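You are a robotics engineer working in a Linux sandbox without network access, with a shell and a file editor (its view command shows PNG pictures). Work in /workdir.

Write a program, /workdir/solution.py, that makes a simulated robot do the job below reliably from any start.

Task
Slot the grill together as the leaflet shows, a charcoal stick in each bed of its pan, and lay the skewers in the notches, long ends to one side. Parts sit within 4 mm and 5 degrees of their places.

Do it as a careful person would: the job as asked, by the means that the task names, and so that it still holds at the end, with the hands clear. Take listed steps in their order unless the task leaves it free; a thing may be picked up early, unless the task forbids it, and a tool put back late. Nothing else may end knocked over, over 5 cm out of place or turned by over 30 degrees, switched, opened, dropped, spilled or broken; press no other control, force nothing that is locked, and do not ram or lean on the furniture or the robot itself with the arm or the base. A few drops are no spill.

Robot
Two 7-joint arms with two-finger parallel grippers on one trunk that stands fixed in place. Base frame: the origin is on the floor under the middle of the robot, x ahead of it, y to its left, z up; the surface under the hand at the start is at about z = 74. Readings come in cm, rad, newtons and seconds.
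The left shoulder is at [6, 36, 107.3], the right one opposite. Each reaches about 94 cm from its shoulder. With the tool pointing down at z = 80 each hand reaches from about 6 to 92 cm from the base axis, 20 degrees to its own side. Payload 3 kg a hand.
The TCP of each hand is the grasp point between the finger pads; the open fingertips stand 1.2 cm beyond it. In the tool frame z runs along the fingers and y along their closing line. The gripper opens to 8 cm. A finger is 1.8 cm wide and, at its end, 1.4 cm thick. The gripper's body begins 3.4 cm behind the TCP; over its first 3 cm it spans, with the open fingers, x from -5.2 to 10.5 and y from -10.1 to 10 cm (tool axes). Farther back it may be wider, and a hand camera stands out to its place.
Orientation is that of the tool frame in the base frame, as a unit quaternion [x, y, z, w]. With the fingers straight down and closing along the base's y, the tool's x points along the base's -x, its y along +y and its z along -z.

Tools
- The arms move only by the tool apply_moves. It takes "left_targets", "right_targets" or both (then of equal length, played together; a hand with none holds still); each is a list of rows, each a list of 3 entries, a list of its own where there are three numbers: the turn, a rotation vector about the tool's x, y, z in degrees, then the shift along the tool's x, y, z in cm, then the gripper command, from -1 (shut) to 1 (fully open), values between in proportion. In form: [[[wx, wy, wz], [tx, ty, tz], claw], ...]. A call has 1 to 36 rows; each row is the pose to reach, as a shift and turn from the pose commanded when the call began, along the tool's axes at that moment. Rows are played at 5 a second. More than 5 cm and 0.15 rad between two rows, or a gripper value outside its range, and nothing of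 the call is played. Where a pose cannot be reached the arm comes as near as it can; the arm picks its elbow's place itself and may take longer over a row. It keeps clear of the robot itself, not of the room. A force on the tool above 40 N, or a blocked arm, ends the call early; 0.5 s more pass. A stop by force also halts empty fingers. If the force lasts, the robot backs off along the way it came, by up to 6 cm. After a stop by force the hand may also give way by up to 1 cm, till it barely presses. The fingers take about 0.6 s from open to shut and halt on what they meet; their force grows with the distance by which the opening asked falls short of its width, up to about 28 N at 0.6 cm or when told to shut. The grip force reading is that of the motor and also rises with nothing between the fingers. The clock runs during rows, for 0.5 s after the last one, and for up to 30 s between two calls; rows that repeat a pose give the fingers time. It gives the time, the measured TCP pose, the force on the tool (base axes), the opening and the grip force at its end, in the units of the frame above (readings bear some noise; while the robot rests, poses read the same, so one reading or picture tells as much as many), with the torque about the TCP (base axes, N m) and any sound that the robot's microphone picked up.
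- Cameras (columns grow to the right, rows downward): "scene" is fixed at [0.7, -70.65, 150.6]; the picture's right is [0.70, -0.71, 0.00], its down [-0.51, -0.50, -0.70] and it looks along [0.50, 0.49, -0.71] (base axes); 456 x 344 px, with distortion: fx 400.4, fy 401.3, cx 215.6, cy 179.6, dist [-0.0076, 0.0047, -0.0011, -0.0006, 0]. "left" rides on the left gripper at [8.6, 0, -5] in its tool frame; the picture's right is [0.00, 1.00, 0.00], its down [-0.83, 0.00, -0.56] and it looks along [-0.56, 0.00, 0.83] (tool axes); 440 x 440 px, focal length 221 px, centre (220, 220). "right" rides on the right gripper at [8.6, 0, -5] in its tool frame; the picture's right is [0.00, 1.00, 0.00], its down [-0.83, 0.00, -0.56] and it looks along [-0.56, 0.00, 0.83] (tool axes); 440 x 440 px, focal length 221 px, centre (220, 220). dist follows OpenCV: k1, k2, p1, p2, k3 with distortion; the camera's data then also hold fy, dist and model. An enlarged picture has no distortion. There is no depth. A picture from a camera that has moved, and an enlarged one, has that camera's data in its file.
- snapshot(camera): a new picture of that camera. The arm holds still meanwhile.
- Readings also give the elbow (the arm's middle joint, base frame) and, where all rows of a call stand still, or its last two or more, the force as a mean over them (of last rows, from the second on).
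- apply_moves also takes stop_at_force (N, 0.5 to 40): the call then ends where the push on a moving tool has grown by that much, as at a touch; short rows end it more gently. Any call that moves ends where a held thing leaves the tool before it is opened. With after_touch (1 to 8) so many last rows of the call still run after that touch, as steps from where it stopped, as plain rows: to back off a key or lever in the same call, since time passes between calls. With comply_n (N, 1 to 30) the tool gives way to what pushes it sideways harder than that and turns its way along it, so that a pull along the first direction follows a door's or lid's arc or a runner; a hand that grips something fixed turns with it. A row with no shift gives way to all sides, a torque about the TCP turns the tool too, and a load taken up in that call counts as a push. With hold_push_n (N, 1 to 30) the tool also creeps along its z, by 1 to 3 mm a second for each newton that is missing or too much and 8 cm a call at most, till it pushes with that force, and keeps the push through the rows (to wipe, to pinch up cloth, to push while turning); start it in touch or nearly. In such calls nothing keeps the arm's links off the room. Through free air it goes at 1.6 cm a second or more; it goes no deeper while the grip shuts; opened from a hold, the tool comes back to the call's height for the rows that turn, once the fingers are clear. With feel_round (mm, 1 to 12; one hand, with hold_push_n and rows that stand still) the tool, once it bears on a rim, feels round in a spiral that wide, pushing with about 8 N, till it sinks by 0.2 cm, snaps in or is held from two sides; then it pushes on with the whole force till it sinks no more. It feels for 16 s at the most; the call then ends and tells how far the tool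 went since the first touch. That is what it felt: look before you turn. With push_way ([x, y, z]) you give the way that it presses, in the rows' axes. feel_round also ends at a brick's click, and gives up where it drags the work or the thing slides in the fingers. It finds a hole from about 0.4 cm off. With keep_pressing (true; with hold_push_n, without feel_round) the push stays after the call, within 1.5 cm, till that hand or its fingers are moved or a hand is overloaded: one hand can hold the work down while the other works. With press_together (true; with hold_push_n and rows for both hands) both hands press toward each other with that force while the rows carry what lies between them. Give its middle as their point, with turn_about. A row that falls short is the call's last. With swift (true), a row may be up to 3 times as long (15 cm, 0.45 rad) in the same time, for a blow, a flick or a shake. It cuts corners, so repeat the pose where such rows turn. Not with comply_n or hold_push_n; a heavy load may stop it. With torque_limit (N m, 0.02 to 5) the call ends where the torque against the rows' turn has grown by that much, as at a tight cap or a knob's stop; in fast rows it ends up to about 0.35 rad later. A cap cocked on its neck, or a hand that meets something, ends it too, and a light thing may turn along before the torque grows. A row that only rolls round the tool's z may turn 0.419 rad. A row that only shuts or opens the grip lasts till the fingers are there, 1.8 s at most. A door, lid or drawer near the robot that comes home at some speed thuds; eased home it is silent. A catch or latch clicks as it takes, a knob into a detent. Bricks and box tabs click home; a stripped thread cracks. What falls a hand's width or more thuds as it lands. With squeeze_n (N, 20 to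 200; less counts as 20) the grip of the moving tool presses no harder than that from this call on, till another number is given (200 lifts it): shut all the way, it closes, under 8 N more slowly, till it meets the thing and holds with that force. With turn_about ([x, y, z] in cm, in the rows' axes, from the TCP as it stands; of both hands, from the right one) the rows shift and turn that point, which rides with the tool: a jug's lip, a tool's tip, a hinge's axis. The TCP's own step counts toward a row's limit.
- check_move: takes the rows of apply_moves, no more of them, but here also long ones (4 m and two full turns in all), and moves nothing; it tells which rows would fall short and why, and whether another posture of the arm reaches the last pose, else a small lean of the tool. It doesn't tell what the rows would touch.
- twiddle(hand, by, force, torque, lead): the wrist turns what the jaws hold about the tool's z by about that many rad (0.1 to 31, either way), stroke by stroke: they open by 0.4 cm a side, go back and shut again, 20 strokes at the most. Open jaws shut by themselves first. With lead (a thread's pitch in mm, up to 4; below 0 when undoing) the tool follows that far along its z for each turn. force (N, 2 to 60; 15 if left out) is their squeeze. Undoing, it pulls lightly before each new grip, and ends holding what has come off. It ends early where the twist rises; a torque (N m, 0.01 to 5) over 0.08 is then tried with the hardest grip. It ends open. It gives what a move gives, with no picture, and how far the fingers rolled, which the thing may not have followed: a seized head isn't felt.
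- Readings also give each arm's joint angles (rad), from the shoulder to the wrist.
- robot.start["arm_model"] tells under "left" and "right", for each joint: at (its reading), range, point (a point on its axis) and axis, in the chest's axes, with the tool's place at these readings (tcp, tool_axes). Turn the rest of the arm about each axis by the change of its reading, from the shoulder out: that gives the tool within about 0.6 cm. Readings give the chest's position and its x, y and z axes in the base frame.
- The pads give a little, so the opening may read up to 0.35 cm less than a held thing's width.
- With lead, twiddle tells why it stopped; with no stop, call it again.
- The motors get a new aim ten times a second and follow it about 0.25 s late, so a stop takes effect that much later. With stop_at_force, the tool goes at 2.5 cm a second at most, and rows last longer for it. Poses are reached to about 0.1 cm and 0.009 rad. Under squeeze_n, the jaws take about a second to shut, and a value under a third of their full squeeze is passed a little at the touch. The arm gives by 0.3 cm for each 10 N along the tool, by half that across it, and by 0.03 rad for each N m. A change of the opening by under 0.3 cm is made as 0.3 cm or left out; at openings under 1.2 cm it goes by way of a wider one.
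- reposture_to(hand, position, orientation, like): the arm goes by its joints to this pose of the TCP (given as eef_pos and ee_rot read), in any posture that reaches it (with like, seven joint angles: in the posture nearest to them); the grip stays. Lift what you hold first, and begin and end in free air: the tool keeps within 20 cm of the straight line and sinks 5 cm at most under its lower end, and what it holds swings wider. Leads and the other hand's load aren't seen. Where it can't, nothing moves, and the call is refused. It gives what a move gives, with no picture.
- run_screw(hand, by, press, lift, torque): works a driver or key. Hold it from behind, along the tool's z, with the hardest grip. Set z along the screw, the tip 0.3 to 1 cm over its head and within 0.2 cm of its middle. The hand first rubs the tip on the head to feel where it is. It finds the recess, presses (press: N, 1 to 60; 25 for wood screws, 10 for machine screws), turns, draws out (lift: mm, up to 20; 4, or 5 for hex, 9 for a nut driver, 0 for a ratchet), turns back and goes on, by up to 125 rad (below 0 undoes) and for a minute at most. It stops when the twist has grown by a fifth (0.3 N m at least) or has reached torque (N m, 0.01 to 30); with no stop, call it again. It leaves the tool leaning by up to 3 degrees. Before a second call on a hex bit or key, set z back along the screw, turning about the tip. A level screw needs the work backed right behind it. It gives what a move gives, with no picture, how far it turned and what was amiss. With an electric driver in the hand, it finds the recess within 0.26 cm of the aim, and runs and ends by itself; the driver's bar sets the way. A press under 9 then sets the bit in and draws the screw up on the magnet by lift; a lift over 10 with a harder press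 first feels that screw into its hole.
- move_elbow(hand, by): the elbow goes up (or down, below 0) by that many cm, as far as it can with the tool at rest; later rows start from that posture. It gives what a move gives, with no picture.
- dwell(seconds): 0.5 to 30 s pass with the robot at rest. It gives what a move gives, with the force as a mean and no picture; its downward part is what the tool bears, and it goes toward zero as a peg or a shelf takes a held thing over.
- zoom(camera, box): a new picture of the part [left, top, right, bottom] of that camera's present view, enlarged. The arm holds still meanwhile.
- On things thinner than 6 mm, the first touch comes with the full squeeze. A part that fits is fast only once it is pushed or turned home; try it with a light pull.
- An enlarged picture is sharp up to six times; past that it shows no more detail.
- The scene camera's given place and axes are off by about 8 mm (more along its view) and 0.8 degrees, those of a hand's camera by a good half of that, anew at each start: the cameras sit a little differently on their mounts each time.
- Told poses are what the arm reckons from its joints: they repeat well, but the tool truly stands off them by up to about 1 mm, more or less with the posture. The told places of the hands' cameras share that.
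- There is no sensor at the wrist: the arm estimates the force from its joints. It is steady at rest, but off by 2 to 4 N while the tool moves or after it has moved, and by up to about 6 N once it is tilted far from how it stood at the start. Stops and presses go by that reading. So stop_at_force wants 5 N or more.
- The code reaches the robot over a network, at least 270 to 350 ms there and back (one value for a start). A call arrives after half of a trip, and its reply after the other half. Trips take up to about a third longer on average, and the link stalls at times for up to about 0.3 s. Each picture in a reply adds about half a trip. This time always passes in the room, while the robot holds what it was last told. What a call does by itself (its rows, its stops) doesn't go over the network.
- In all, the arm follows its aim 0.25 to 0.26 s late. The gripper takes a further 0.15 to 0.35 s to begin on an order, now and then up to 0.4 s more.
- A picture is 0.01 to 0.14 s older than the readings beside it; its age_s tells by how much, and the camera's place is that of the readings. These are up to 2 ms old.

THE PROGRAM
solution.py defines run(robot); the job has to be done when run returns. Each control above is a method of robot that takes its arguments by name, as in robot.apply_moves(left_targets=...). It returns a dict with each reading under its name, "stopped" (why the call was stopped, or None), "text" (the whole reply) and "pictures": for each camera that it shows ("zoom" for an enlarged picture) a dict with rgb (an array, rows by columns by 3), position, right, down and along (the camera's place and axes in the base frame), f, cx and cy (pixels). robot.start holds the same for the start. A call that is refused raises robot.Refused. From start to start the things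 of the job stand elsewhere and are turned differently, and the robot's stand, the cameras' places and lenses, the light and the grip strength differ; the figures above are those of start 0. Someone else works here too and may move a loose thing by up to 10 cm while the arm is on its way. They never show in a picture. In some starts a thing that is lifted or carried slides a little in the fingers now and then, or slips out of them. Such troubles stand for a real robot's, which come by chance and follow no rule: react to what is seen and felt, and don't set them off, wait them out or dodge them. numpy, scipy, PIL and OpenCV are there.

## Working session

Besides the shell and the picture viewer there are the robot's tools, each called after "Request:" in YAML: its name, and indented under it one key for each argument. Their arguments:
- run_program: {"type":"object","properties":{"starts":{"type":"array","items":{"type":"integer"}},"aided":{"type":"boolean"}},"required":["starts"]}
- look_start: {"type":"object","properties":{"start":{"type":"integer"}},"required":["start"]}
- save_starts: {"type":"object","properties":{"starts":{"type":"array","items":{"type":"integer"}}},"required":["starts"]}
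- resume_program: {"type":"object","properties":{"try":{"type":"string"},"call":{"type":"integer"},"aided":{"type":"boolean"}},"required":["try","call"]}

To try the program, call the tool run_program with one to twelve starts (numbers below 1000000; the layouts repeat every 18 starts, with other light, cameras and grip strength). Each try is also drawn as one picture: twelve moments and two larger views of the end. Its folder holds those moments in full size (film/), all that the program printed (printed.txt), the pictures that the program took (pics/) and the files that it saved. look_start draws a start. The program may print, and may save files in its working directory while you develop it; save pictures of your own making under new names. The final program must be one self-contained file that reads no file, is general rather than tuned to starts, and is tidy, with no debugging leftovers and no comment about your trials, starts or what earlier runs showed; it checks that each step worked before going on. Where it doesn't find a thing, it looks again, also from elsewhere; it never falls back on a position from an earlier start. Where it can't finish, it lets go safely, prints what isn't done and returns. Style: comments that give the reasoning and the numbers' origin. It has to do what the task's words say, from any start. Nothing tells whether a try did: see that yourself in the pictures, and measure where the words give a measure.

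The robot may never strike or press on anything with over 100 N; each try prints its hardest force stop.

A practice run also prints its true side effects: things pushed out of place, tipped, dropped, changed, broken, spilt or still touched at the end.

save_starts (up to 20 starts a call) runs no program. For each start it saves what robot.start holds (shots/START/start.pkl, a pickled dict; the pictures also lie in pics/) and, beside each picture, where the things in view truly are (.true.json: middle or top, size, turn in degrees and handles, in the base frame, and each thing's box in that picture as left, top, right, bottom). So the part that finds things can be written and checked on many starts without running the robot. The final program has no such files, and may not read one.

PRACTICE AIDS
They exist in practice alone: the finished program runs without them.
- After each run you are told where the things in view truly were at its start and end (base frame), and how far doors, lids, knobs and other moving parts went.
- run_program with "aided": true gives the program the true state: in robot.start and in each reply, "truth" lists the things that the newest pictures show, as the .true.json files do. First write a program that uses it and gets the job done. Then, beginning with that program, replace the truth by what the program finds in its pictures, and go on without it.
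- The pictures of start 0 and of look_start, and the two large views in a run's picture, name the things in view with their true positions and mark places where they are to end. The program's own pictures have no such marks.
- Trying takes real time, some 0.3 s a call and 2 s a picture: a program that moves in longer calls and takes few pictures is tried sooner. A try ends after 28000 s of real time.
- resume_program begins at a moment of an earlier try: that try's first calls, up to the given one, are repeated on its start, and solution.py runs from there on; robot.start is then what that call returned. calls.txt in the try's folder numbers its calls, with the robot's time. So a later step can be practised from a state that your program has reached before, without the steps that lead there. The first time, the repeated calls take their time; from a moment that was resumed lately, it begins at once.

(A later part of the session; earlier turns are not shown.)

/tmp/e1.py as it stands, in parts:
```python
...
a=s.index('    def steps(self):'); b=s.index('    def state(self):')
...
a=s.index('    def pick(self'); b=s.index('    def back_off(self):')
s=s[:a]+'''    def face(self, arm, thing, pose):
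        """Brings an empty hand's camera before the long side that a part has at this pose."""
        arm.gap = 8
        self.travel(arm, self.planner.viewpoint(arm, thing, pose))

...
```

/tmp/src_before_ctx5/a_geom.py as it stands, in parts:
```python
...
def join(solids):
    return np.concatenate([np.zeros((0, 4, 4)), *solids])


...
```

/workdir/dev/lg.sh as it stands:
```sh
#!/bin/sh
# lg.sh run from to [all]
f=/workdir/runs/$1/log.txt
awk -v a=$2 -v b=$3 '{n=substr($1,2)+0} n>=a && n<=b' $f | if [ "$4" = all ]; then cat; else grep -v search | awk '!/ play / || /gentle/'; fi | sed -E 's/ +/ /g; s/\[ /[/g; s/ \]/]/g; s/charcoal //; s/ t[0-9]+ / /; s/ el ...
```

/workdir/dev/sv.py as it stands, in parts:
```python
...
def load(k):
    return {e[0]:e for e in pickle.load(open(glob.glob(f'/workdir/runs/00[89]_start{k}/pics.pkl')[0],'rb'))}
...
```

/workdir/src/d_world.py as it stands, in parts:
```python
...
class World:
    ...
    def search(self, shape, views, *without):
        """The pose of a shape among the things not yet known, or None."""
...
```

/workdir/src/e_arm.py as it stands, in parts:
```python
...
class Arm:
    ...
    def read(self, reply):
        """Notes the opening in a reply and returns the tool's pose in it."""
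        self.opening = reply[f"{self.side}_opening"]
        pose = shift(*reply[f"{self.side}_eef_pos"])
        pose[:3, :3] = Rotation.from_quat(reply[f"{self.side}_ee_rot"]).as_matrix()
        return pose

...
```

Request:
run_program:
  starts: [22,23,25,26,28,29,31,32,34,6]
  aided: true

```text
start 22: the program ran to its end; ended at 1279 s after 433 calls; force stops 0; side effects: sg skewer7 broken; picture: runs/018_start22/film.png
truly, at the start (base frame, cm): grill base middle [54.9, -3.5, 76.0], turned -83.0 degrees; grill end plate middle [48.1, 21.1, 79.8], turned -96.0 degrees; notched side plate middle [48.9, 29.0, 78.6], turned -6.0 degrees; grill end plate middle [47.6, 17.1, 79.8], turned -96.0 degrees; notched side plate middle [48.5, 25.1, 78.6], turned -6.0 degrees; charcoal pan middle [39.4, -5.8, 75.2], turned -90.0 degrees; charcoal stick middle [60.4, 36.6, 75.5], turned -90.0 degrees; charcoal stick middle [49.9, 44.1, 75.5], turned 149.0 degrees; charcoal stick middle [70.2, 2.4, 75.5], turned -130.0 degrees; pork skewer middle [30.7, -25.2, 75.1], turned 178.0 degrees; pork skewer middle [41.0, -39.6, 76.1], turned -174.0 degrees; pork skewer middle [45.7, -39.6, 76.1], turned 2.0 degrees; pork skewer middle [50.0, -39.4, 76.1], turned 2.0 degrees; pork skewer middle [50.0, -23.9, 75.1], turned 83.0 degrees; pork skewer middle [58.6, -39.1, 76.1], turned 2.0 degrees; pork skewer middle [62.8, -38.9, 76.1], turned 2.0 degrees
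truly, at the end (base frame, cm): grill base middle [54.9, -3.5, 76.0], turned -83.0 degrees; grill end plate middle [53.4, 8.9, 80.6], turned -83.0 degrees; notched side plate middle [50.5, -4.0, 84.4], turned -83.0 degrees; grill end plate middle [56.5, -15.9, 80.6], turned -83.0 degrees; notched side plate middle [59.4, -2.9, 84.4], turned -83.0 degrees; charcoal pan middle [54.9, -3.7, 81.7], turned -83.0 degrees; charcoal stick middle [53.9, 4.6, 82.4], turned -83.0 degrees; charcoal stick middle [54.6, -0.9, 82.4], turned 97.0 degrees; charcoal stick middle [55.3, -6.5, 82.4], turned 97.0 degrees; charcoal stick middle [56.0, -11.8, 82.4], turned -83.0 degrees; pork skewer middle [53.2, -14.0, 87.6], turned -83.0 degrees; pork skewer middle [52.2, -7.3, 87.6], turned -83.0 degrees; pork skewer middle [52.7, -10.6, 87.6], turned -83.0 degrees; pork skewer middle [51.7, -3.9, 87.6], turned -83.0 degrees; pork skewer middle [50.6, 6.3, 87.6], turned -83.0 degrees; pork skewer middle [51.0, 2.9, 87.6], turned -83.0 degrees
The grill is built and laid.
calls 433 time 1278 cpu 143

start 23: the program did not end by itself; ended at 396 s after 165 calls; force stops 0; side effects: none; picture: runs/018_start23/film.png
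truly, at the start (base frame, cm): grill base middle [69.7, -2.1, 76.0], turned 95.0 degrees; grill end plate middle [58.1, 26.4, 79.8], turned -94.0 degrees; notched side plate middle [58.7, 34.4, 78.6], turned -4.0 degrees; grill end plate middle [57.8, 22.4, 79.8], turned -94.0 degrees; notched side plate middle [58.4, 30.4, 78.6], turned -4.0 degrees; charcoal pan middle [47.2, -3.2, 75.2], turned -91.0 degrees; charcoal stick middle [78.9, 30.6, 75.5], turned -127.0 degrees; charcoal stick middle [49.7, 16.0, 75.5], turned 91.0 degrees; charcoal stick middle [67.1, 47.5, 75.5], turned 158.0 degrees; charcoal stick middle [52.5, 50.8, 75.5], turned -153.0 degrees; pork skewer middle [42.0, -30.4, 75.2], turned 75.0 degrees; pork skewer middle [50.2, -32.5, 76.1], turned -5.0 degrees; pork skewer middle [54.5, -27.5, 76.1], turned -2.0 degrees; pork skewer middle [58.8, -33.2, 76.1], turned -5.0 degrees; pork skewer middle [63.1, -33.5, 76.1], turned -5.0 degrees; pork skewer middle [67.4, -33.8, 76.1], turned -5.0 degrees
truly, at the end (base frame, cm): grill base middle [69.7, -2.1, 76.0], turned 95.0 degrees; grill end plate middle [68.6, 10.4, 80.6], turned -85.0 degrees; notched side plate middle [58.7, 34.4, 78.6], turned -4.0 degrees; grill end plate middle [70.7, -14.6, 80.6], turned -85.0 degrees; notched side plate middle [58.4, 30.4, 78.6], turned -4.0 degrees; charcoal pan middle [69.7, -2.0, 81.7], turned -85.0 degrees; charcoal stick middle [78.9, 30.6, 75.5], turned -127.0 degrees; charcoal stick middle [53.3, -0.9, 75.5], turned -80.0 degrees; charcoal stick middle [70.4, -10.3, 82.4], turned 95.0 degrees; charcoal stick middle [69.9, -4.8, 82.4], turned 95.0 degrees; pork skewer middle [42.0, -30.4, 75.2], turned 75.0 degrees; pork skewer middle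 [50.2, -32.5, 76.1], turned -5.0 degrees; pork skewer middle [54.5, -27.5, 76.1], turned -2.0 degrees; pork skewer middle [58.8, -33.2, 76.1], turned -5.0 degrees; pork skewer middle [63.1, -33.5, 76.1], turned -5.0 degrees; pork skewer middle [67.4, -33.8, 76.1], turned -5.0 degrees
#147 Trouble: the charcoal stick slipped out of the fingers.

start 25: the program did not end by itself; ended at 474 s after 193 calls; force stops 0; side effects: none; picture: runs/018_start25/film.png
truly, at the start (base frame, cm): grill base middle [65.5, 2.3, 76.0], turned -87.0 degrees; grill end plate middle [58.9, 29.8, 79.8], turned -95.0 degrees; notched side plate middle [59.6, 37.8, 78.6], turned -5.0 degrees; grill end plate middle [58.6, 25.8, 79.8], turned -95.0 degrees; notched side plate middle [59.3, 33.8, 78.6], turned -5.0 degrees; charcoal pan middle [47.6, 3.1, 75.2], turned 75.0 degrees; charcoal stick middle [45.7, 49.6, 75.5], turned 39.0 degrees; charcoal stick middle [43.2, 22.7, 75.5], turned 173.0 degrees; charcoal stick middle [62.4, 52.5, 75.5], turned 53.0 degrees; charcoal stick middle [81.5, 12.2, 75.5], turned 66.0 degrees; pork skewer middle [49.2, -31.8, 76.1], turned 4.0 degrees; pork skewer middle [53.5, -31.6, 76.1], turned 4.0 degrees; pork skewer middle [57.8, -31.3, 76.1], turned 4.0 degrees; pork skewer middle [62.0, -31.0, 76.1], turned 4.0 degrees; pork skewer middle [66.3, -30.7, 76.1], turned 4.0 degrees; pork skewer middle [70.6, -30.4, 76.1], turned 4.0 degrees
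truly, at the end (base frame, cm): grill base middle [65.5, 2.3, 76.0], turned -87.0 degrees; grill end plate middle [64.8, 14.9, 80.6], turned -87.0 degrees; notched side plate middle [59.6, 37.8, 78.6], turned -5.0 degrees; grill end plate middle [66.3, -10.1, 80.6], turned -87.0 degrees; notched side plate middle [59.3, 33.8, 78.6], turned -5.0 degrees; charcoal pan middle [65.5, 2.2, 81.7], turned 93.0 degrees; charcoal stick middle [45.6, 49.6, 75.5], turned 39.0 degrees; charcoal stick middle [65.9, -6.1, 82.4], turned 92.0 degrees; charcoal stick middle [65.7, -0.7, 82.4], turned 93.0 degrees; charcoal stick middle [81.5, 12.2, 75.5], turned 66.0 degrees; pork skewer middle [49.2, -31.8, 76.1], turned 4.0 degrees; pork skewer middle [53.5, -31.6, 76.1], turned 4.0 degrees; pork skewer middle [57.8, -31.3, 76.1], turned 4.0 degrees; pork skewer middle [62.0, -31.0, 76.1], turned 4.0 degrees; pork skewer middle [66.3, -30.7, 76.1], turned 4.0 degrees; pork skewer middle [70.6, -30.4, 76.1], turned 4.0 degrees
#165 Trouble: the charcoal stick does not go home.

start 26: the program ran to its end; ended at 1225 s after 419 calls; force stops 0; side effects: none; picture: runs/018_start26/film.png
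truly, at the start (base frame, cm): grill base middle [67.0, -7.7, 76.0], turned -169.0 degrees; grill end plate middle [51.4, 11.8, 79.8], turned -89.0 degrees; notched side plate middle [51.3, 19.8, 78.6], turned 1.0 degrees; grill end plate middle [51.5, 7.8, 79.8], turned -89.0 degrees; notched side plate middle [51.4, 15.8, 78.6], turned 1.0 degrees; charcoal pan middle [33.0, -13.6, 75.2], turned -88.0 degrees; charcoal stick middle [42.7, 31.6, 75.5], turned -85.0 degrees; charcoal stick middle [42.9, -5.8, 75.5], turned -40.0 degrees; charcoal stick middle [80.3, 17.5, 75.5], turned 38.0 degrees; charcoal stick middle [67.1, 9.4, 75.5], turned 177.0 degrees; pork skewer middle [38.7, -50.5, 76.1], turned 9.0 degrees; pork skewer middle [43.0, -49.8, 76.1], turned 9.0 degrees; pork skewer middle [47.2, -49.1, 76.1], turned 9.0 degrees; pork skewer middle [53.4, -47.3, 76.1], turned 5.0 degrees; pork skewer middle [42.5, -23.8, 75.1], turned 178.0 degrees; pork skewer middle [60.0, -47.1, 76.1], turned 9.0 degrees
truly, at the end (base frame, cm): grill base middle [67.0, -7.8, 76.0], turned -169.0 degrees; grill end plate middle [79.3, -5.4, 80.6], turned -169.0 degrees; notched side plate middle [66.1, -3.3, 84.4], turned 11.0 degrees; grill end plate middle [54.7, -10.1, 80.6], turned -169.0 degrees; notched side plate middle [67.9, -12.2, 84.4], turned 11.0 degrees; charcoal pan middle [67.1, -7.7, 81.7], turned 11.0 degrees; charcoal stick middle [59.0, -9.3, 82.4], turned -169.0 degrees; charcoal stick middle [64.4, -8.2, 82.4], turned 11.0 degrees; charcoal stick middle [69.9, -7.2, 82.4], turned 11.0 degrees; charcoal stick middle [75.2, -6.1, 82.4], turned -168.0 degrees; pork skewer middle [64.3, -11.6, 87.6], turned 11.0 degrees; pork skewer middle [67.6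, -10.8, 87.6], turned 11.0 degrees; pork skewer middle [70.9, -10.1, 87.6], turned 11.0 degrees; pork skewer middle [77.6, -8.7, 87.6], turned 11.0 degrees; pork skewer middle [74.3, -9.5, 87.6], turned 11.0 degrees; pork skewer middle [60.9, -12.2, 87.6], turned 11.0 degrees
#242 Trouble: the skewer slipped out of the fingers.
The grill is built and laid.
calls 419 time 1224 cpu 154

start 28: the simulator could not run this start; take another

start 29: the program ran to its end; ended at 1312 s after 456 calls; force stops 0; side effects: none; picture: runs/018_start29/film.png
truly, at the start (base frame, cm): grill base middle [58.1, -1.1, 76.0], turned -85.0 degrees; grill end plate middle [55.0, 22.7, 79.8], turned -89.0 degrees; notched side plate middle [54.9, 30.7, 78.6], turned 1.0 degrees; grill end plate middle [55.1, 18.7, 79.8], turned -89.0 degrees; notched side plate middle [54.9, 26.7, 78.6], turned 1.0 degrees; charcoal pan middle [40.0, 0.6, 75.2], turned 80.0 degrees; charcoal stick middle [42.8, 38.3, 75.5], turned 110.0 degrees; charcoal stick middle [66.2, 44.2, 75.5], turned -118.0 degrees; charcoal stick middle [33.8, 41.1, 75.5], turned 134.0 degrees; charcoal stick middle [53.1, 38.5, 75.5], turned 99.0 degrees; pork skewer middle [31.3, -24.7, 75.1], turned -1.0 degrees; pork skewer middle [41.4, -30.9, 76.1], turned -2.0 degrees; pork skewer middle [45.7, -31.0, 76.1], turned -2.0 degrees; pork skewer middle [50.0, -31.2, 76.1], turned -2.0 degrees; pork skewer middle [54.3, -31.3, 76.1], turned -2.0 degrees; pork skewer middle [58.6, -31.5, 76.1], turned -2.0 degrees
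truly, at the end (base frame, cm): grill base middle [58.1, -1.1, 76.0], turned -85.0 degrees; grill end plate middle [56.9, 11.4, 80.6], turned -85.0 degrees; notched side plate middle [53.6, -1.5, 84.4], turned -84.0 degrees; grill end plate middle [59.4, -13.5, 80.6], turned -84.0 degrees; notched side plate middle [62.6, -0.6, 84.4], turned -84.0 degrees; charcoal pan middle [58.2, -1.1, 81.7], turned 95.0 degrees; charcoal stick middle [57.4, 7.1, 82.4], turned 95.0 degrees; charcoal stick middle [59.0, -9.4, 82.4], turned -84.0 degrees; charcoal stick middle [58.5, -3.9, 82.4], turned 95.0 degrees; charcoal stick middle [58.0, 1.6, 82.4], turned 95.0 degrees; pork skewer middle [56.1, -11.5, 87.6], turned -85.0 degrees; pork skewer middle [54.1, 8.8, 87.6], turned -85.0 degrees; pork skewer middle [54.4, 5.4, 87.6], turned -85.0 degrees; pork skewer middle [54.6, 2.0, 87.6], turned -85.0 degrees; pork skewer middle [55.0, -1.4, 87.6], turned -85.0 degrees; pork skewer middle [55.7, -8.1, 87.6], turned -85.0 degrees
#378 Trouble: the skewer slipped out of the fingers.
The grill is built and laid.
calls 456 time 1311 cpu 159

start 31: the program ran to its end; ended at 1259 s after 424 calls; force stops 0; side effects: none; picture: runs/018_start31/film.png
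truly, at the start (base frame, cm): grill base middle [65.5, -15.0, 76.0], turned -90.0 degrees; grill end plate middle [60.0, 10.0, 79.8], turned -90.0 degrees; notched side plate middle [60.0, 18.0, 78.6], turned 0.0 degrees; grill end plate middle [60.0, 6.0, 79.8], turned -90.0 degrees; notched side plate middle [60.0, 14.0, 78.6], turned 0.0 degrees; charcoal pan middle [49.0, -15.0, 75.2], turned -90.0 degrees; charcoal stick middle [71.2, 5.2, 75.5], turned 12.0 degrees; charcoal stick middle [74.7, 32.0, 75.5], turned -116.0 degrees; charcoal stick middle [45.2, 25.1, 75.5], turned -51.0 degrees; charcoal stick middle [60.3, 32.9, 75.5], turned 77.0 degrees; pork skewer middle [40.1, -42.9, 75.1], turned 20.0 degrees; pork skewer middle [50.9, -45.1, 76.1], turned 0.0 degrees; pork skewer middle [55.2, -45.1, 76.1], turned 0.0 degrees; pork skewer middle [59.5, -45.1, 76.1], turned 0.0 degrees; pork skewer middle [63.8, -45.1, 76.1], turned 0.0 degrees; pork skewer middle [68.1, -45.1, 76.1], turned 0.0 degrees
truly, at the end (base frame, cm): grill base middle [65.5, -15.0, 76.0], turned -90.0 degrees; grill end plate middle [65.5, -2.5, 80.6], turned -90.0 degrees; notched side plate middle [61.0, -15.0, 84.4], turned -90.0 degrees; grill end plate middle [65.5, -27.5, 80.6], turned -90.0 degrees; notched side plate middle [70.0, -15.0, 84.4], turned -90.0 degrees; charcoal pan middle [65.6, -15.1, 81.7], turned -90.0 degrees; charcoal stick middle [65.7, -23.4, 82.4], turned -90.0 degrees; charcoal stick middle [65.6, -17.9, 82.4], turned -90.0 degrees; charcoal stick middle [65.7, -6.7, 82.4], turned -90.0 degrees; charcoal stick middle [65.5, -12.3, 82.4], turned 90.0 degrees; pork skewer middle [62.2, -4.8, 87.6], turned 90.0 degrees; pork skewer middle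 [62.4, -8.2, 87.6], turned -90.0 degrees; pork skewer middle [62.5, -11.6, 87.6], turned -90.0 degrees; pork skewer middle [62.3, -15.0, 87.6], turned -90.0 degrees; pork skewer middle [62.4, -18.4, 87.6], turned -90.0 degrees; pork skewer middle [62.3, -21.8, 87.6], turned -90.0 degrees
The grill is built and laid.
calls 424 time 1258 cpu 157

start 32: the simulator could not run this start; take another

start 34: the program did not end by itself; ended at 790 s after 266 calls; force stops 0; side effects: none; picture: runs/018_start34/film.png
truly, at the start (base frame, cm): grill base middle [69.2, -6.7, 76.0], turned -88.0 degrees; grill end plate middle [56.8, 16.7, 79.8], turned -91.0 degrees; notched side plate middle [56.9, 24.7, 78.6], turned -1.0 degrees; grill end plate middle [56.8, 12.7, 79.8], turned -91.0 degrees; notched side plate middle [56.9, 20.7, 78.6], turned -1.0 degrees; charcoal pan middle [47.2, -7.7, 75.2], turned 97.0 degrees; charcoal stick middle [58.5, 36.0, 75.5], turned 73.0 degrees; charcoal stick middle [80.0, 32.8, 75.5], turned 97.0 degrees; charcoal stick middle [71.1, 33.7, 75.5], turned 45.0 degrees; charcoal stick middle [85.8, 3.5, 75.5], turned 86.0 degrees; pork skewer middle [40.6, -36.5, 75.3], turned 74.0 degrees; pork skewer middle [49.7, -39.2, 76.1], turned 9.0 degrees; pork skewer middle [53.9, -38.6, 76.1], turned 9.0 degrees; pork skewer middle [58.2, -37.9, 76.1], turned 9.0 degrees; pork skewer middle [62.5, -37.3, 76.1], turned 9.0 degrees; pork skewer middle [66.7, -36.6, 76.1], turned 9.0 degrees
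truly, at the end (base frame, cm): grill base middle [69.2, -6.7, 76.0], turned -88.0 degrees; grill end plate middle [68.9, 5.8, 80.6], turned -88.0 degrees; notched side plate middle [64.7, -6.8, 84.4], turned -88.0 degrees; grill end plate middle [69.6, -19.2, 80.6], turned -88.0 degrees; notched side plate middle [73.7, -6.6, 84.4], turned -88.0 degrees; charcoal pan middle [69.1, -6.6, 81.7], turned 92.0 degrees; charcoal stick middle [69.2, -9.4, 82.4], turned 92.0 degrees; charcoal stick middle [69.5, -15.0, 82.4], turned 92.0 degrees; charcoal stick middle [68.9, 1.8, 82.4], turned 92.0 degrees; charcoal stick middle [69.1, -3.9, 82.4], turned 91.0 degrees; pork skewer middle [40.6, -36.5, 75.3], turned 74.0 degrees; pork skewer middle [49.7, -39.2, 76.1], turned 9.0 degrees; pork skewer middle [53.9, -38.6, 76.1], turned 9.0 degrees; pork skewer middle [58.2, -37.9, 76.1], turned 9.0 degrees; pork skewer middle [62.5, -37.3, 76.1], turned 9.0 degrees; pork skewer middle [66.7, -36.6, 76.1], turned 9.0 degrees
#94 Trouble: the hand met something on its way to the pan.

start 6: the program did not end by itself; ended at 556 s after 183 calls; force stops 0; side effects: sg skewer5 broken; picture: runs/018_start6/film.png
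truly, at the start (base frame, cm): grill base middle [75.1, -11.6, 76.0], turned -179.0 degrees; grill end plate middle [61.7, 10.3, 79.8], turned -92.0 degrees; notched side plate middle [62.0, 18.3, 78.6], turned -2.0 degrees; grill end plate middle [61.6, 6.3, 79.8], turned -92.0 degrees; notched side plate middle [61.9, 14.3, 78.6], turned -2.0 degrees; charcoal pan middle [48.9, -13.6, 75.2], turned -94.0 degrees; charcoal stick middle [44.4, 9.5, 75.5], turned 90.0 degrees; charcoal stick middle [61.2, 31.5, 75.5], turned -24.0 degrees; charcoal stick middle [83.2, 4.5, 75.5], turned -137.0 degrees; charcoal stick middle [89.2, 25.4, 75.5], turned -2.0 degrees; pork skewer middle [48.1, -52.2, 76.1], turned 13.0 degrees; pork skewer middle [52.3, -51.2, 76.1], turned 13.0 degrees; pork skewer middle [56.5, -50.3, 76.1], turned 13.0 degrees; pork skewer middle [60.7, -49.3, 76.1], turned 13.0 degrees; pork skewer middle [69.8, -29.6, 75.1], turned 67.0 degrees; pork skewer middle [69.1, -47.4, 76.1], turned 13.0 degrees
truly, at the end (base frame, cm): grill base middle [71.1, -6.3, 76.0], turned -136.0 degrees; grill end plate middle [62.0, 10.2, 79.8], turned -92.0 degrees; notched side plate middle [62.0, 18.3, 78.6], turned -2.0 degrees; grill end plate middle [62.1, -15.0, 80.6], turned -136.0 degrees; notched side plate middle [61.9, 14.3, 78.6], turned -2.0 degrees; charcoal pan middle [48.9, -13.6, 75.2], turned -94.0 degrees; charcoal stick middle [44.4, 9.5, 75.5], turned 90.0 degrees; charcoal stick middle [61.2, 31.5, 75.5], turned -24.0 degrees; charcoal stick middle [75.1, 27.1, 75.5], turned 1.0 degrees; charcoal stick middle [89.2, 25.4, 75.5], turned -2.0 degrees; pork skewer middle [48.1, -52.2, 76.1], turned 13.0 degrees; pork skewer middle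 [52.3, -51.2, 76.1], turned 13.0 degrees; pork skewer middle [56.5, -50.3, 76.1], turned 13.0 degrees; pork skewer middle [60.7, -49.3, 76.1], turned 13.0 degrees; pork skewer middle [53.8, -33.0, 75.1], turned -90.0 degrees; pork skewer middle [69.1, -47.4, 76.1], turned 13.0 degrees
#70 Trouble: the hand met something on its way to the base.
#138 Trouble: the left arm did not get where it was sent.
#158 Trouble: the left arm did not get where it was sent.
#178 Trouble: the left arm did not get where it was sent.
```

```bash
cd /workdir; free -m; df -h /workdir /tmp | tail -2; du -sh runs; for r in 23 25 34 6; do tail -2 runs/018_start$r/printed.txt | cut -c1-200; tail -1 runs/018_start$r/log.txt | cut -c1-100; ls runs/018_start$r | tr '\n' ' '; done; dmesg 2>/dev/null | tail -3
```

```text
               total        used        free      shared  buff/cache   available
Mem:            3984         353        3427          13         430        3630
Swap:              0           0           0
/dev/vda        252G  4.9G   77G   7% /
/dev/vda        252G  4.9G   77G   7% /
3.4G	runs
#147 Trouble: the charcoal stick slipped out of the fingers.
#165 t395  fit skewer 8 [ 54.56 -24.32  76.05] y-91.8 step [ 0.02 -0.01  0.   -0.   -0.07 -0.07] sup
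calls.txt film film.png log.txt pics printed.txt solution.py #165 Trouble: the charcoal stick does not go home.
#192 t473   play l 5 [45.62 49.6  84.12] y129.5 off 0.05 0.3 op 5.19 F [1.4, 0.7, 0.5] elb [ 2. -5. 
calls.txt film film.png log.txt pics printed.txt solution.py #94 Trouble: the hand met something on its way to the pan.
#265 t785   play l 20 [ 60.27  38.86 101.11] y113.4 off 0.20 0.4 op 1.51 F [-2.7, -0.9, -1.0] elb [ 
calls.txt film film.png log.txt pics printed.txt solution.py #158 Trouble: the left arm did not get where it was sent.
#178 Trouble: the left arm did not get where it was sent.
#183 t556   play l 2 [61.63 10.17 82.2 ] y177.6 off 0.04 0.9 op 1.46 F [-0.3, 2.2, 0.2] elb [  8.  2
calls.txt film film.png log.txt pics printed.txt solution.py 
```

```bash
cd /workdir && cat > dev/plans.sh <<'EOF'
#!/bin/sh
# plans.sh RUN...: one line of plans and troubles for each
for r in "$@"; do echo -n "$r: "; grep -E "PLAN|TROUBLE" /workdir/runs/$r/log.txt | sed -E 's/charcoal //; s/ plate//; s/\[ +/[/g; s/ +/ /g' | awk '$3=="TROUBLE"{printf "%s!! ",$1;next} $4=="None"{next} {z=$0; sub(/.* to \[/,"",z); split(z,a,/[ \]]/); printf "%s%s%s%s ",$1,toupper(substr($4,1,1)),substr($5,1,2),(a[3]+0<75.55&&$5!="end"||$5=="base")?">":""}'; echo; done
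EOF
chmod +x dev/plans.sh; dev/plans.sh 018_start22 018_start6 018_start25 018_start34; dev/lg.sh 018_start6 46 72 all | grep -E "PLAN|play|fit base 1|fit skewer 1|REPLY" | cut -c1-130
```

```text
018_start22: #27Lsk> #45Ren #68Ren #91Lpa #114Rst #137Lst #159Lst #180Lst> #196Lst #217Rsi #241Lsi #263Lsk #284Rsk #305Rsk #326Rsk #347Rsk #371Rsk #397Rsk 
018_start6: #27Lst> #45Rsk> #64Rba> #70!! #89Lba> #102Ren #125Len #138!! #156Len #158!! #176Len #178!! 
018_start25: #27Len #48Len #69Lpa #91Rst #114Lst #136Lst #165!! #190Lst 
018_start34: #27Lst> #43Ren #66Ren #87Rpa #94!! #113Rpa #132Lst #154Lst #175Lst #196Lst #217Rsi #242Lsi #264Rsk 
#46 play l 5 [75. 24.67 92.] y90.4 off 0.08 0.2 op 3.84 F [0.6, 0.1, 0.3] 
#47 play l 27 [32.75 60.25 108.27] y135.0 off 0.08 0.3 op 3.84 F [0.2, 0.9, 1.4] 
#48 play r 24 [72.57 -30.77 92.] y157.4 off 0.22 0.4 op 2.56 F [0.2, -0.7, 1.0] 
#49 play r 5 [72.57 -30.77 83.46] y157.4 off 0.06 0.3 op 2.56 F [0.2, 0.6, 1.2] 
#50 fit skewer 1 [66.96 -28.46 75.07] y-22.4 step [0.21 -0.02 0.02 0 0.19 0.14] sup 0.92 err [0.07 -0.06 -0.04]
#51 play r 3 [72.8 -30.87 83.55] y157.6 off 0.12 0.2 op 2.56 F [0.1, 1.0, 0.6] 
#52 play r 15 [72.79 -30.87 78.45] y157.6 off 0.14 0.2 op 2.56 F [-0.3, 0.2, 0.8]
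#53 fit skewer 1 [66.97 -28.48 75.1] y-22.3 step [0.02 -0.01 0.05 0. -0.02 0.09] sup 0.92 err [0.09 -0.08 0.01]
#54 play r 3 [72.8 -30.87 78.45] y157.7 off 0.13 0.3 op 2.56 F [-0.4, 0.2, 0.7] 
#55 play r 10 [72.8 -30.87 75.51] y157.7 off 0.17 0.3 op 2.56 F [-1.5, 1.1, 1.2]
#56 play r 2 [72.81 -30.74 75.4] y157.6 off 0.01 0.0 op 0.56 F [-1.3, 1.1, 1.0] 
#57 play r 3 [72.81 -30.74 77.9] y157.6 off 0.08 0.0 op 0.54 F [-1.8, 0.6, 0.1] 
#58 play r 3 [72.81 -30.74 80.4] y157.6 off 0.07 0.0 op 0.54 F [-0.1, -0.7, -0.4] 
#59 play r 21 [61.76 -31.93 81.43] y-101.2 off 0.04 0.4 op 0.54 F [0.9, -0.1, 0.9] 
#60 play r 21 [50.7 -33. 82.45] y-0.0 off 0.03 0.6 op 0.54 F [1.2, 0.6, -0.5] 
#61 play r 20 [50.7 -33. 75.45] y-0.0 off 0.03 0.2 op 0.54 F [-0.3, -1.7, 0.6]
#62 play r 2 [50.7 -33. 75.45] y-0.0 off 0.04 0.2 op 1.54 F [-0.3, -1.5, 0.4] 
#63 play r 5 [50.7 -33. 83.45] y-0.0 off 0.11 0.2 op 1.54 F [0.0, -0.4, 0.1] 
#64 fit skewer 1 [57.09 -32.98 75.04] y-179.0 step [-0.09 -0.02 -0.01 0 0.34 0.99] sup 0.63 err [0.14 -0.03 -0.07]
#64 fit skewer 1 [57.05 -32.99 75.04] y-178.8 step [-0.05 -0.01 -0.01 -0.07 6.7 1.2] sup 0.73 err [0.12 -0.05 -0.43]
#64 PLAN right base cost 0.1 from [75.02 -11.61 73.95] y-179.0 to [70.52 -10.11 73.95] y-119.0 grip [-12.5 0. -3.1 0. 0. 90.] 0.4s
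#65 play r 5 [50.68 -33.09 92.] y0.1 off 0.19 0.1 op 5.24 F [0.2, 0.6, 0.5] 
#66 play r 19 [62.52 -11.84 92.] y-89.0 off 0.11 0.3 op 5.24 F [0.5, -0.1, 0.4] 
#67 play r 5 [62.52 -11.84 85.05] y-89.0 off 0.07 0.2 op 5.24 F [-0.2, -0.8, 1.8] 
#68 fit base 1 [75.7 -11.25 74.01] y-176.6 step [-0.68 -0.35 0.01 0 0.01 2.33] sup 0.41 err [-5.2 -0.35 0.01]
#68 fit base 1 [78.88 -11.07 74.03] y-176.1 step [-3.86 -0.47 0.03 0. 0 2.82] sup 0.68 err [-2.02 -0.17 0.03]
#69 play r 4 [66.4 -11.91 85.22] y-86.1 off 0.19 0.5 op 5.24 F [0.5, 1.1, 0.6] 
#70 REPLY stopped in row 16 (right hand): the force on the tool changed by as much as was asked; the commanded pose now lies on th
#70 play r 22 [66.4 -11.91 77.13] y-86.1 off 2.10 0.3 op 5.24 F [-0.9, 0.1, 1.7]
#71 play r 3 [66.41 -11.98 81.23] y-86.0 off 0.09 0.2 op 5.24 F [1.7, 1.9, 1.2] 
#72 play r 6 [66.41 -11.98 92.] y-86.0 off 0.11 0.4 op 5.24 F [1.8, 0.3, 0.8] 
```

```bash
cd /workdir && python - <<'EOF'
import pickle,glob,re,numpy as np
for d in sorted(glob.glob('runs/01[2-8]_start*')):
    try: L=open(d+'/log.txt').read().split('\n')
    except: continue
    cur=None; out=[]
    for i,l in enumerate(L):
        m=re.search(r'PLAN (\w+) (\w+)',l)
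        if m: cur=m[2]; got=False
        m=re.search(r'#(\d+) .*play (\w) 2 .* op (\S+)',l)
        if m and cur=='skewer' and not got and float(m[3])<1: out.append((int(m[1]),m[2],m[3])); got=True
    g=''
    try:
        st,calls=pickle.load(open(d+'/rec.pkl','rb'))
        g=sorted({round(calls[n-1][2][{'l':'left','r':'right'}[h]+'_gripper_force']) for n,h,o in out})
    except Exception as e: pass
    if out: print(d[5:],g,' '.join(h+o[1:] for n,h,o in out))
EOF
dev/lg.sh 018_start22 347 420 | grep -E "PLAN|REPLY" | cut -c1-130; grep -E "PLAN . *.* skewer" runs/018_start22/log.txt | cut -c1-75
```

```text
012_start10 [26] r.69
012_start12 [20, 21, 22] l.74 l.74 r.77 r.77 r.74 l.74 r.77
016_start1 [35] r.65 r.7 r.68 r.65 r.65 r.65 r.65 r.65 r.68 r.7 r.73
016_start17 [34] r.7 r.73 r.7 l.7 r.61 r.7 r.65 r.73 l.7
017_start15 [36] r.62 r.67 r.67 r.6 r.7 r.65 r.7
017_start18 [26] r.72 r.7 r.75 r.75 r.72 r.75 r.75 r.75
017_start20 [36, 37, 38] r.64 r.64 r.64 r.64 l.64 l.64 r.64 r.6 r.64 r.64 l.6 l.6 l.64 r.6 l.6 l.6 l.6 r.68 r.64 r.72
017_start3 [34, 35] r.68 r.7 r.68 r.65 r.7 r.68 r.62 r.6 r.65
017_start9 [30, 31] r.7 r.7 r.67 r.7 r.7 r.7 r.67
018_start22 [38, 39] l.61 l.61 r.66 r.59 r.62 r.62 r.66 r.66
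018_start26 [28] r.69 r.69 r.72 r.72 r.72 r.72 r.69 r.75
018_start28  r.51 r.54 r.58 r.61 r.58 r.54
018_start29 [19, 20] l.75 r.75 r.75 r.75 r.75 r.75 r.75 l.78
018_start31 [22, 23, 24] r.72 r.72 r.72 r.74 r.74 r.72 r.76
018_start32  r.64 r.68 r.68 r.64 r.68
018_start6  r.56
#347 PLAN right skewer cost 2.3 from [41.21 -42.71 76.09] y95.4 to [55.16 -6.91 87.6] y-173.0 grip [-6.3 0. -0.7 0. 0. 0.] 0.1s
#371 PLAN right skewer cost 0.5 from [45.5 -36.42 76.1] y-87.7 to [55.6 -10.24 87.65] y-173.0 grip [-6.3 0. -0.4 0. 0. 0.] 0.1s
#397 PLAN right skewer cost 2.4 from [30.51 -28.42 75.08] y86.9 to [56.05 -13.62 87.61] y-173.0 grip [-6.41 0. -0.38 0. 16. 0.] 0.
#405 REPLY stopped in row 10 (right hand): the force on the tool changed by as much as was asked; the commanded pose now lies on t
#416 PLAN None 0.0s
#27 t54 PLAN left skewer cost 1.9 from [ 46.73 -23.52  75.07] y-6.9 to [72.
#263 t772 PLAN left skewer cost 0.2 from [71.99 12.07 75.01] y-0.5 to [53.6
#284 t828 PLAN right skewer cost 0.7 from [ 58.37 -35.95  76.12] y-87.7 to 
#305 t888 PLAN right skewer cost 0.3 from [ 62.66 -35.81  76.1 ] y-87.8 to 
#326 t949 PLAN right skewer cost 1.5 from [ 49.78 -36.25  76.12] y-87.7 to 
#347 t1060 PLAN right skewer cost 2.3 from [ 41.21 -42.71  76.09] y95.4 to 
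#371 t1114 PLAN right skewer cost 0.5 from [ 45.5  -36.42  76.1 ] y-87.7 to
#397 t1182 PLAN right skewer cost 2.4 from [ 30.51 -28.42  75.08] y86.9 to 
```

```bash
cd /workdir && dev/lg.sh 018_start25 148 165 | cut -c1-125; echo; dev/lg.sh 018_start34 87 94 | tail -5| cut -c1-135; dev/lg.sh 018_start34 113 118 | grep -E "fit pan 1" | cut -c1-135; echo; dev/lg.sh 018_start6 136 138 all | cut -c1-150; for r in 23 26 29; do n=$(grep "left the tool" runs/018_start$r/log.txt | cut -d' ' -f1 | tr -d '#'); dev/lg.sh 018_start$r $((n-2)) $n all | grep -v TROUB| cut -c1-70; done
```

```text
#151 fit pan 1 [65.65 2.13 80.42] y93.0 step [0.02 -0.04 0.01 -0.01 0.02 -0.09] sup 0.92 err [0.15 -0.08 -0.08]
#151 fit stick 1 [65.5 4.87 86.87] y-177.1 step [0 0.01 -0.01 -0.04 0.34 -0.04] sup 0.85 err [0.1 -0.03 -0.13]
#153 play l 14 [65.51 4.93 82.98] y3.0 off 0.05 0.4 op 3.34 F [0.5, 1.1, -1.9]
#154 fit stick 1 [66.43 4.95 82.48] y-177.1 step [-0.85 -0.03 0.09 -0.03 -2.72 -0.51] sup 0.57 err [0.93 0.05 -0.02]
#154 fit stick 1 [66.44 4.97 82.51] y-177.8 step [-0.87 -0.04 0.12 -0.15 -3.57 -1.26] sup 0.66 err [0.94 0.07 0.01]
#156 fit pan 1 [65.67 2.11 80.41] y93.1 step [-0.01 -0.02 -0.01 -0.01 0.02 0.06] sup 0.85 err [0.17 -0.09 -0.09]
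#156 fit stick 1 [65.48 4.97 86.87] y-177.2 step [0.84 0.03 -0.12 0 2.82 0.41] sup 0.84 err [0.08 -0.03 -0.13]
#158 play l 14 [65.51 4.92 82.96] y3.2 off 0.10 0.4 op 3.34 F [-1.0, 0.1, 1.0]
#159 fit stick 1 [66.46 5. 82.52] y-177.9 step [-0.86 -0.04 0.11 -0.1 -3.6 -0.71] sup 0.65 err [0.96 0.1 0.02]
#159 fit stick 1 [66.47 4.99 82.52] y-178.4 step [-0.87 -0.04 0.11 -0.55 -3.89 -1.19] sup 0.69 err [0.97 0.09 0.02]
#161 fit pan 1 [65.65 2.1 80.42] y93.0 step [-0.01 0.03 0.01 -0.01 0.01 -0.07] sup 0.87 err [0.15 -0.1 -0.08]
#161 fit stick 1 [65.47 4.92 86.85] y-176.8 step [0.84 0.04 -0.14 0 3.65 0.58] sup 0.82 err [0.07 0.02 -0.05]
#163 play l 14 [65.48 4.9 82.95] y3.3 off 0.03 0.3 op 3.34 F [-1.2, -0.9, 1.2]
#164 fit stick 1 [66.4 4.94 82.48] y-177.6 step [-0.88 -0.04 0.09 -0.05 -3.75 -0.74] sup 0.63 err [0.9 0.14 0.08]
#164 fit stick 1 [63.8 4.81 82.59] y-177.8 step [1.73 -0.05 0.19 -0.65 -3.28 -0.92] sup 0.42 err [-1.7 0.01 0.19]
#165 TROUBLE the stick does not go home

#87 PLAN right pan cost 0.1 from [47.06 -7.74 73.94] y-83.3 to [69.18 -6.74 80.53] y-88.4 grip [0. 3.85 -2.5 0 0 -180.] 0.7s
#92 fit pan 1 [47.2 -7.73 73.97] y-83.3 step [0.01 0.14 -0.03 0. -0.01 -0.05] sup 0.87 err [0. -0.03 -0.03]
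#94 REPLY stopped in row 20 (right hand): the force on the tool changed by as much as was asked; the commanded pose now lies on the row
#94 play r 23 [51.03 -7.28 76.47] y-83.3 off 1.16 0.4 op 1.98 F [0.0, -0.3, 2.8]
#94 TROUBLE the hand met something on its way to the pan
#116 fit pan 1 [43.45 1.43 73.98] y-81.7 step [0 0.15 -0.02 0. 0 -0.05] sup 0.91 err [-0.05 0.03 -0.02]

#136 play l 4 [61.58 10.22 85.59] y177.7 off 0.14 0.3 op 0.28 F [-0.5, 0.0, -2.6] 
#137 play l 3 [61.58 10.22 88.09] y177.7 off 0.08 0.2 op 0.28 F [-1.5, -0.7, -3.0] 
#138 REPLY None ['left hand out of reach, approached as far as the arm can: row 8 (row 8: joint 1 at its end (1 is at the shoulder); short by 0.9 cm a
#138 play l 11 [80.01 2.45 88.09] y134.3 off 4.50 10.0 op 0.28 F [-0.9, 1.6, -0.4] 
#138 TROUBLE the left arm did not get where it was sent
#145 play l 2 [49.69 15.99 76.11] y-179.0 off 0.08 0.2 op 3.33 F [-0.4
#146 play l 3 [49.69 15.99 78.61] y-179.0 off 0.09 0.2 op 3.33 F [-1.1
#147 REPLY stopped in row 6 (left hand): the held thing left the tool;
#147 play l 7 [49.69 15.99 91.11] y-179.0 off 1.00 0.2 op 0.0 F [-1.0,
#240 play r 2 [53.69 -50.49 76.34] y94.9 off 0.02 0.0 op 0.69 F [0.8, 
#241 play r 3 [53.69 -50.49 78.84] y94.9 off 0.03 0.0 op 0.69 F [1.4, 
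#242 REPLY stopped in row 6 (right hand): the held thing left the tool
#242 play r 10 [53.69 -50.49 101.34] y94.9 off 9.24 0.3 op 0.0 F [1.0,
#376 play r 2 [58.42 -34.69 76.31] y88.1 off 0.01 0.2 op 0.75 F [-0.8,
#377 play r 3 [58.42 -34.69 78.81] y88.1 off 0.06 0.1 op 0.75 F [-0.4,
#378 REPLY stopped in row 4 (right hand): the held thing left the tool
#378 play r 7 [58.42 -34.69 91.31] y88.1 off 5.38 0.2 op 0.0 F [-0.8, 
```

```bash
cd /workdir && grep -E "^#138 .*REPLY" runs/018_start6/log.txt | cut -c1-400; grep -E "play l" runs/018_start6/log.txt | sed -E 's/ +/ /g; s/\[ /[/g; s/ off .* elb/ elb/; s/ t[0-9]+ play l//; s/\.[0-9]+//g; s/\.//g' | awk 'NR>20 && NR%2==0' | head -34 | paste - - ; python - <<'EOF'
import pickle,numpy as np
st=pickle.load(open('/workdir/shots/6/start.pkl','rb'))
M=st['arm_model']['left']; 
for j in (M['joints'] if 'joints' in M else M): print(j if not isinstance(j,str) else (j,M[j]))
EOF
grep -E "^ *1(37|38)[ :.]" runs/018_start6/calls.txt | cut -c1-200
```

```text
#138 t365    REPLY None ['left hand out of reach, approached as far as the arm can: row 8 (row 8: joint 1 at its end (1 is at the shoulder); short by 0.9 cm and 0.035 rad)']
#46 5 [75 24 92 ] y90 elb [-2 -8 -2] 	#74 16 [51 30 109] y180 elb [0 2 -0] 
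#78 12 [58 2 109] y-180 elb [-1 -3 -0] 	#90 22 [63 38 100] y114 elb [0 -4 -0] 
#92 5 [67 -11 85] y93 elb [-2 -3 -1] 	#95 22 [68 -11 77] y93 elb [-1 -2 -0] gentle
#97 3 [68 -11 79] y93 elb [-2 -2 -0] 	#99 20 [62 -15 77] y133 elb [-3 -4 -1] gentle
#101 5 [61 -15 85] y133 elb [-4 -4 -1] 	#104 22 [61 35 100] y134 elb [-0 -4 -0] 
#116 19 [60 42 101] y97 elb [-1 10 -2] 	#128 10 [63 19 95] y80 elb [5 18 -8] 
#131 3 [60 10 89] y177 elb [6 13 -4] 	#134 23 [61 10 81] y177 elb [6 16 -6] gentle
#136 4 [61 10 85] y177 elb [7 16 -6] 	#138 11 [80 2 88] y134 elb [6 13 -13] 
#140 3 [75 4 89] y144 elb [6 13 -13] 	#143 9 [71 28 109] y180 elb [6 13 -11] 
#147 31 [32 60 108] y135 elb [-9 33 -22] 	#158 20 [79 2 92] y134 elb [5 11 -11] 
#160 3 [79 9 95] y134 elb [5 10 -10] 	#163 9 [71 28 109] y180 elb [5 13 -10] 
#167 31 [32 60 108] y135 elb [-9 33 -22] 	#178 20 [79 2 92] y134 elb [5 11 -11] 
#180 3 [79 9 95] y134 elb [5 11 -10] 	#182 20 [61 10 81] y177 elb [8 24 -19] gentle
('at', [0.29653, 0.19146, 0.08447, 1.97484, -0.02007, 0.97721, 0.38851])
('range', [[-2.86234, 2.86234], [-1.72788, 1.72788], [-2.86234, 2.86234], [0.10472, 3.03687], [-2.86234, 2.86234], [-0.57596, 3.12414], [-3.64774, 2.07694]])
('point', [[6.0, 36.0, 0.0], [6.0, 36.0, 0.0], [11.75, 34.24, 31.02], [19.27, 31.22, 29.46], [53.01, 17.5, 14.78], [53.01, 17.5, 14.78], [61.14, 14.16, 4.07]])
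('axis', [[0.0, 0.0, -1.0], [0.2923, 0.9563, 0.0], [-0.182, 0.0556, -0.9817], [0.3704, 0.9287, -0.0161], [-0.766, 0.3152, 0.5603], [0.3809, 0.9246, 0.0005], [0.0008, -0.0009, 1.0]])
('slides', [False, False, False, False, False, False, False])
('tcp', [61.13, 14.17, -5.93])
('tool_axes', [[-1.0, 0.0023, 0.0008], [0.0023, 1.0, 0.0009], [-0.0008, 0.0009, -1.0]])
137 362.3 s apply_moves
138 364.7 s apply_moves
```

```bash
cd /workdir && python - <<'EOF'
import pickle,glob,numpy as np
np.set_printoptions(precision=2,suppress=True,linewidth=170)
for d in sorted(glob.glob('runs/01[78]_start*/rec.pkl')):
    st,calls=pickle.load(open(d,'rb')); s=d[5:-8]
    for h in ('left','right'):
        J=np.array([r[h+'_joint angles'] for n,k,r in calls if h+'_eef_pos' in r]); P=np.array([r[h+'_eef_pos'] for n,k,r in calls if h+'_eef_pos' in r])
        pk=J[(abs(P[:,0]-32.75)<1)&(abs(P[:,2]-108.3)<1)]
        s+=' | %s j1 %.1f..%.1f j3 %.1f..%.1f park j1 %.1f..%.1f'%(h[0],J[:,0].min(),J[:,0].max(),J[:,2].min(),J[:,2].max(),pk[:,0].min(),pk[:,0].max())
        if d.endswith('start9/rec.pkl'): print(h,pk[0],pk[-1])
    print(s)
EOF
```

```text
017_start15 | l j1 -1.2..0.6 j3 -0.3..1.0 park j1 -1.2..-0.3 | r j1 -2.3..0.4 j3 -0.4..1.8 park j1 -1.5..-0.2
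017_start18 | l j1 -0.1..1.3 j3 -0.8..0.4 park j1 -0.1..0.1 | r j1 -0.4..1.8 j3 -1.7..0.3 park j1 -0.4..0.2
017_start20 | l j1 -0.3..1.7 j3 -2.5..0.2 park j1 -0.3..1.7 | r j1 -2.6..1.0 j3 -0.8..2.3 park j1 -2.6..0.2
017_start3 | l j1 -0.3..1.2 j3 -0.8..0.2 park j1 -0.3..-0.0 | r j1 -2.5..0.8 j3 -0.4..2.5 park j1 -1.6..-0.3
017_start6 | l j1 -0.8..0.8 j3 -0.6..0.9 park j1 -0.8..-0.0 | r j1 -0.7..0.6 j3 -0.5..0.7 park j1 -0.7..-0.1
left [-0.29 -0.64 -0.37  2.6  -0.33  1.19 -1.24] [-0.8  -0.59  0.09  2.61 -0.04  1.13 -1.49]
right [-0.02 -0.72 -0.6   2.58 -0.48  1.25 -1.09] [-0.61 -0.58 -0.08  2.6  -0.14  1.14 -1.4 ]
017_start9 | l j1 -0.8..0.6 j3 -0.4..0.7 park j1 -0.8..-0.3 | r j1 -0.6..1.0 j3 -0.9..0.5 park j1 -0.6..0.1
018_start22 | l j1 -1.1..0.8 j3 -0.5..0.9 park j1 -1.1..-0.2 | r j1 -2.6..1.1 j3 -0.4..2.6 park j1 -2.6..-0.2
018_start26 | l j1 -0.3..2.6 j3 -2.1..0.2 park j1 -0.3..0.2 | r j1 -0.4..2.8 j3 -2.8..0.3 park j1 -0.4..1.8
018_start29 | l j1 -0.5..1.2 j3 -1.1..0.6 park j1 -0.5..-0.2 | r j1 -1.2..1.1 j3 -0.8..1.0 park j1 -1.2..0.2
018_start31 | l j1 -0.1..1.0 j3 -1.1..0.4 park j1 -0.1..0.2 | r j1 -0.9..0.9 j3 -0.7..0.8 park j1 -0.9..-0.2
```

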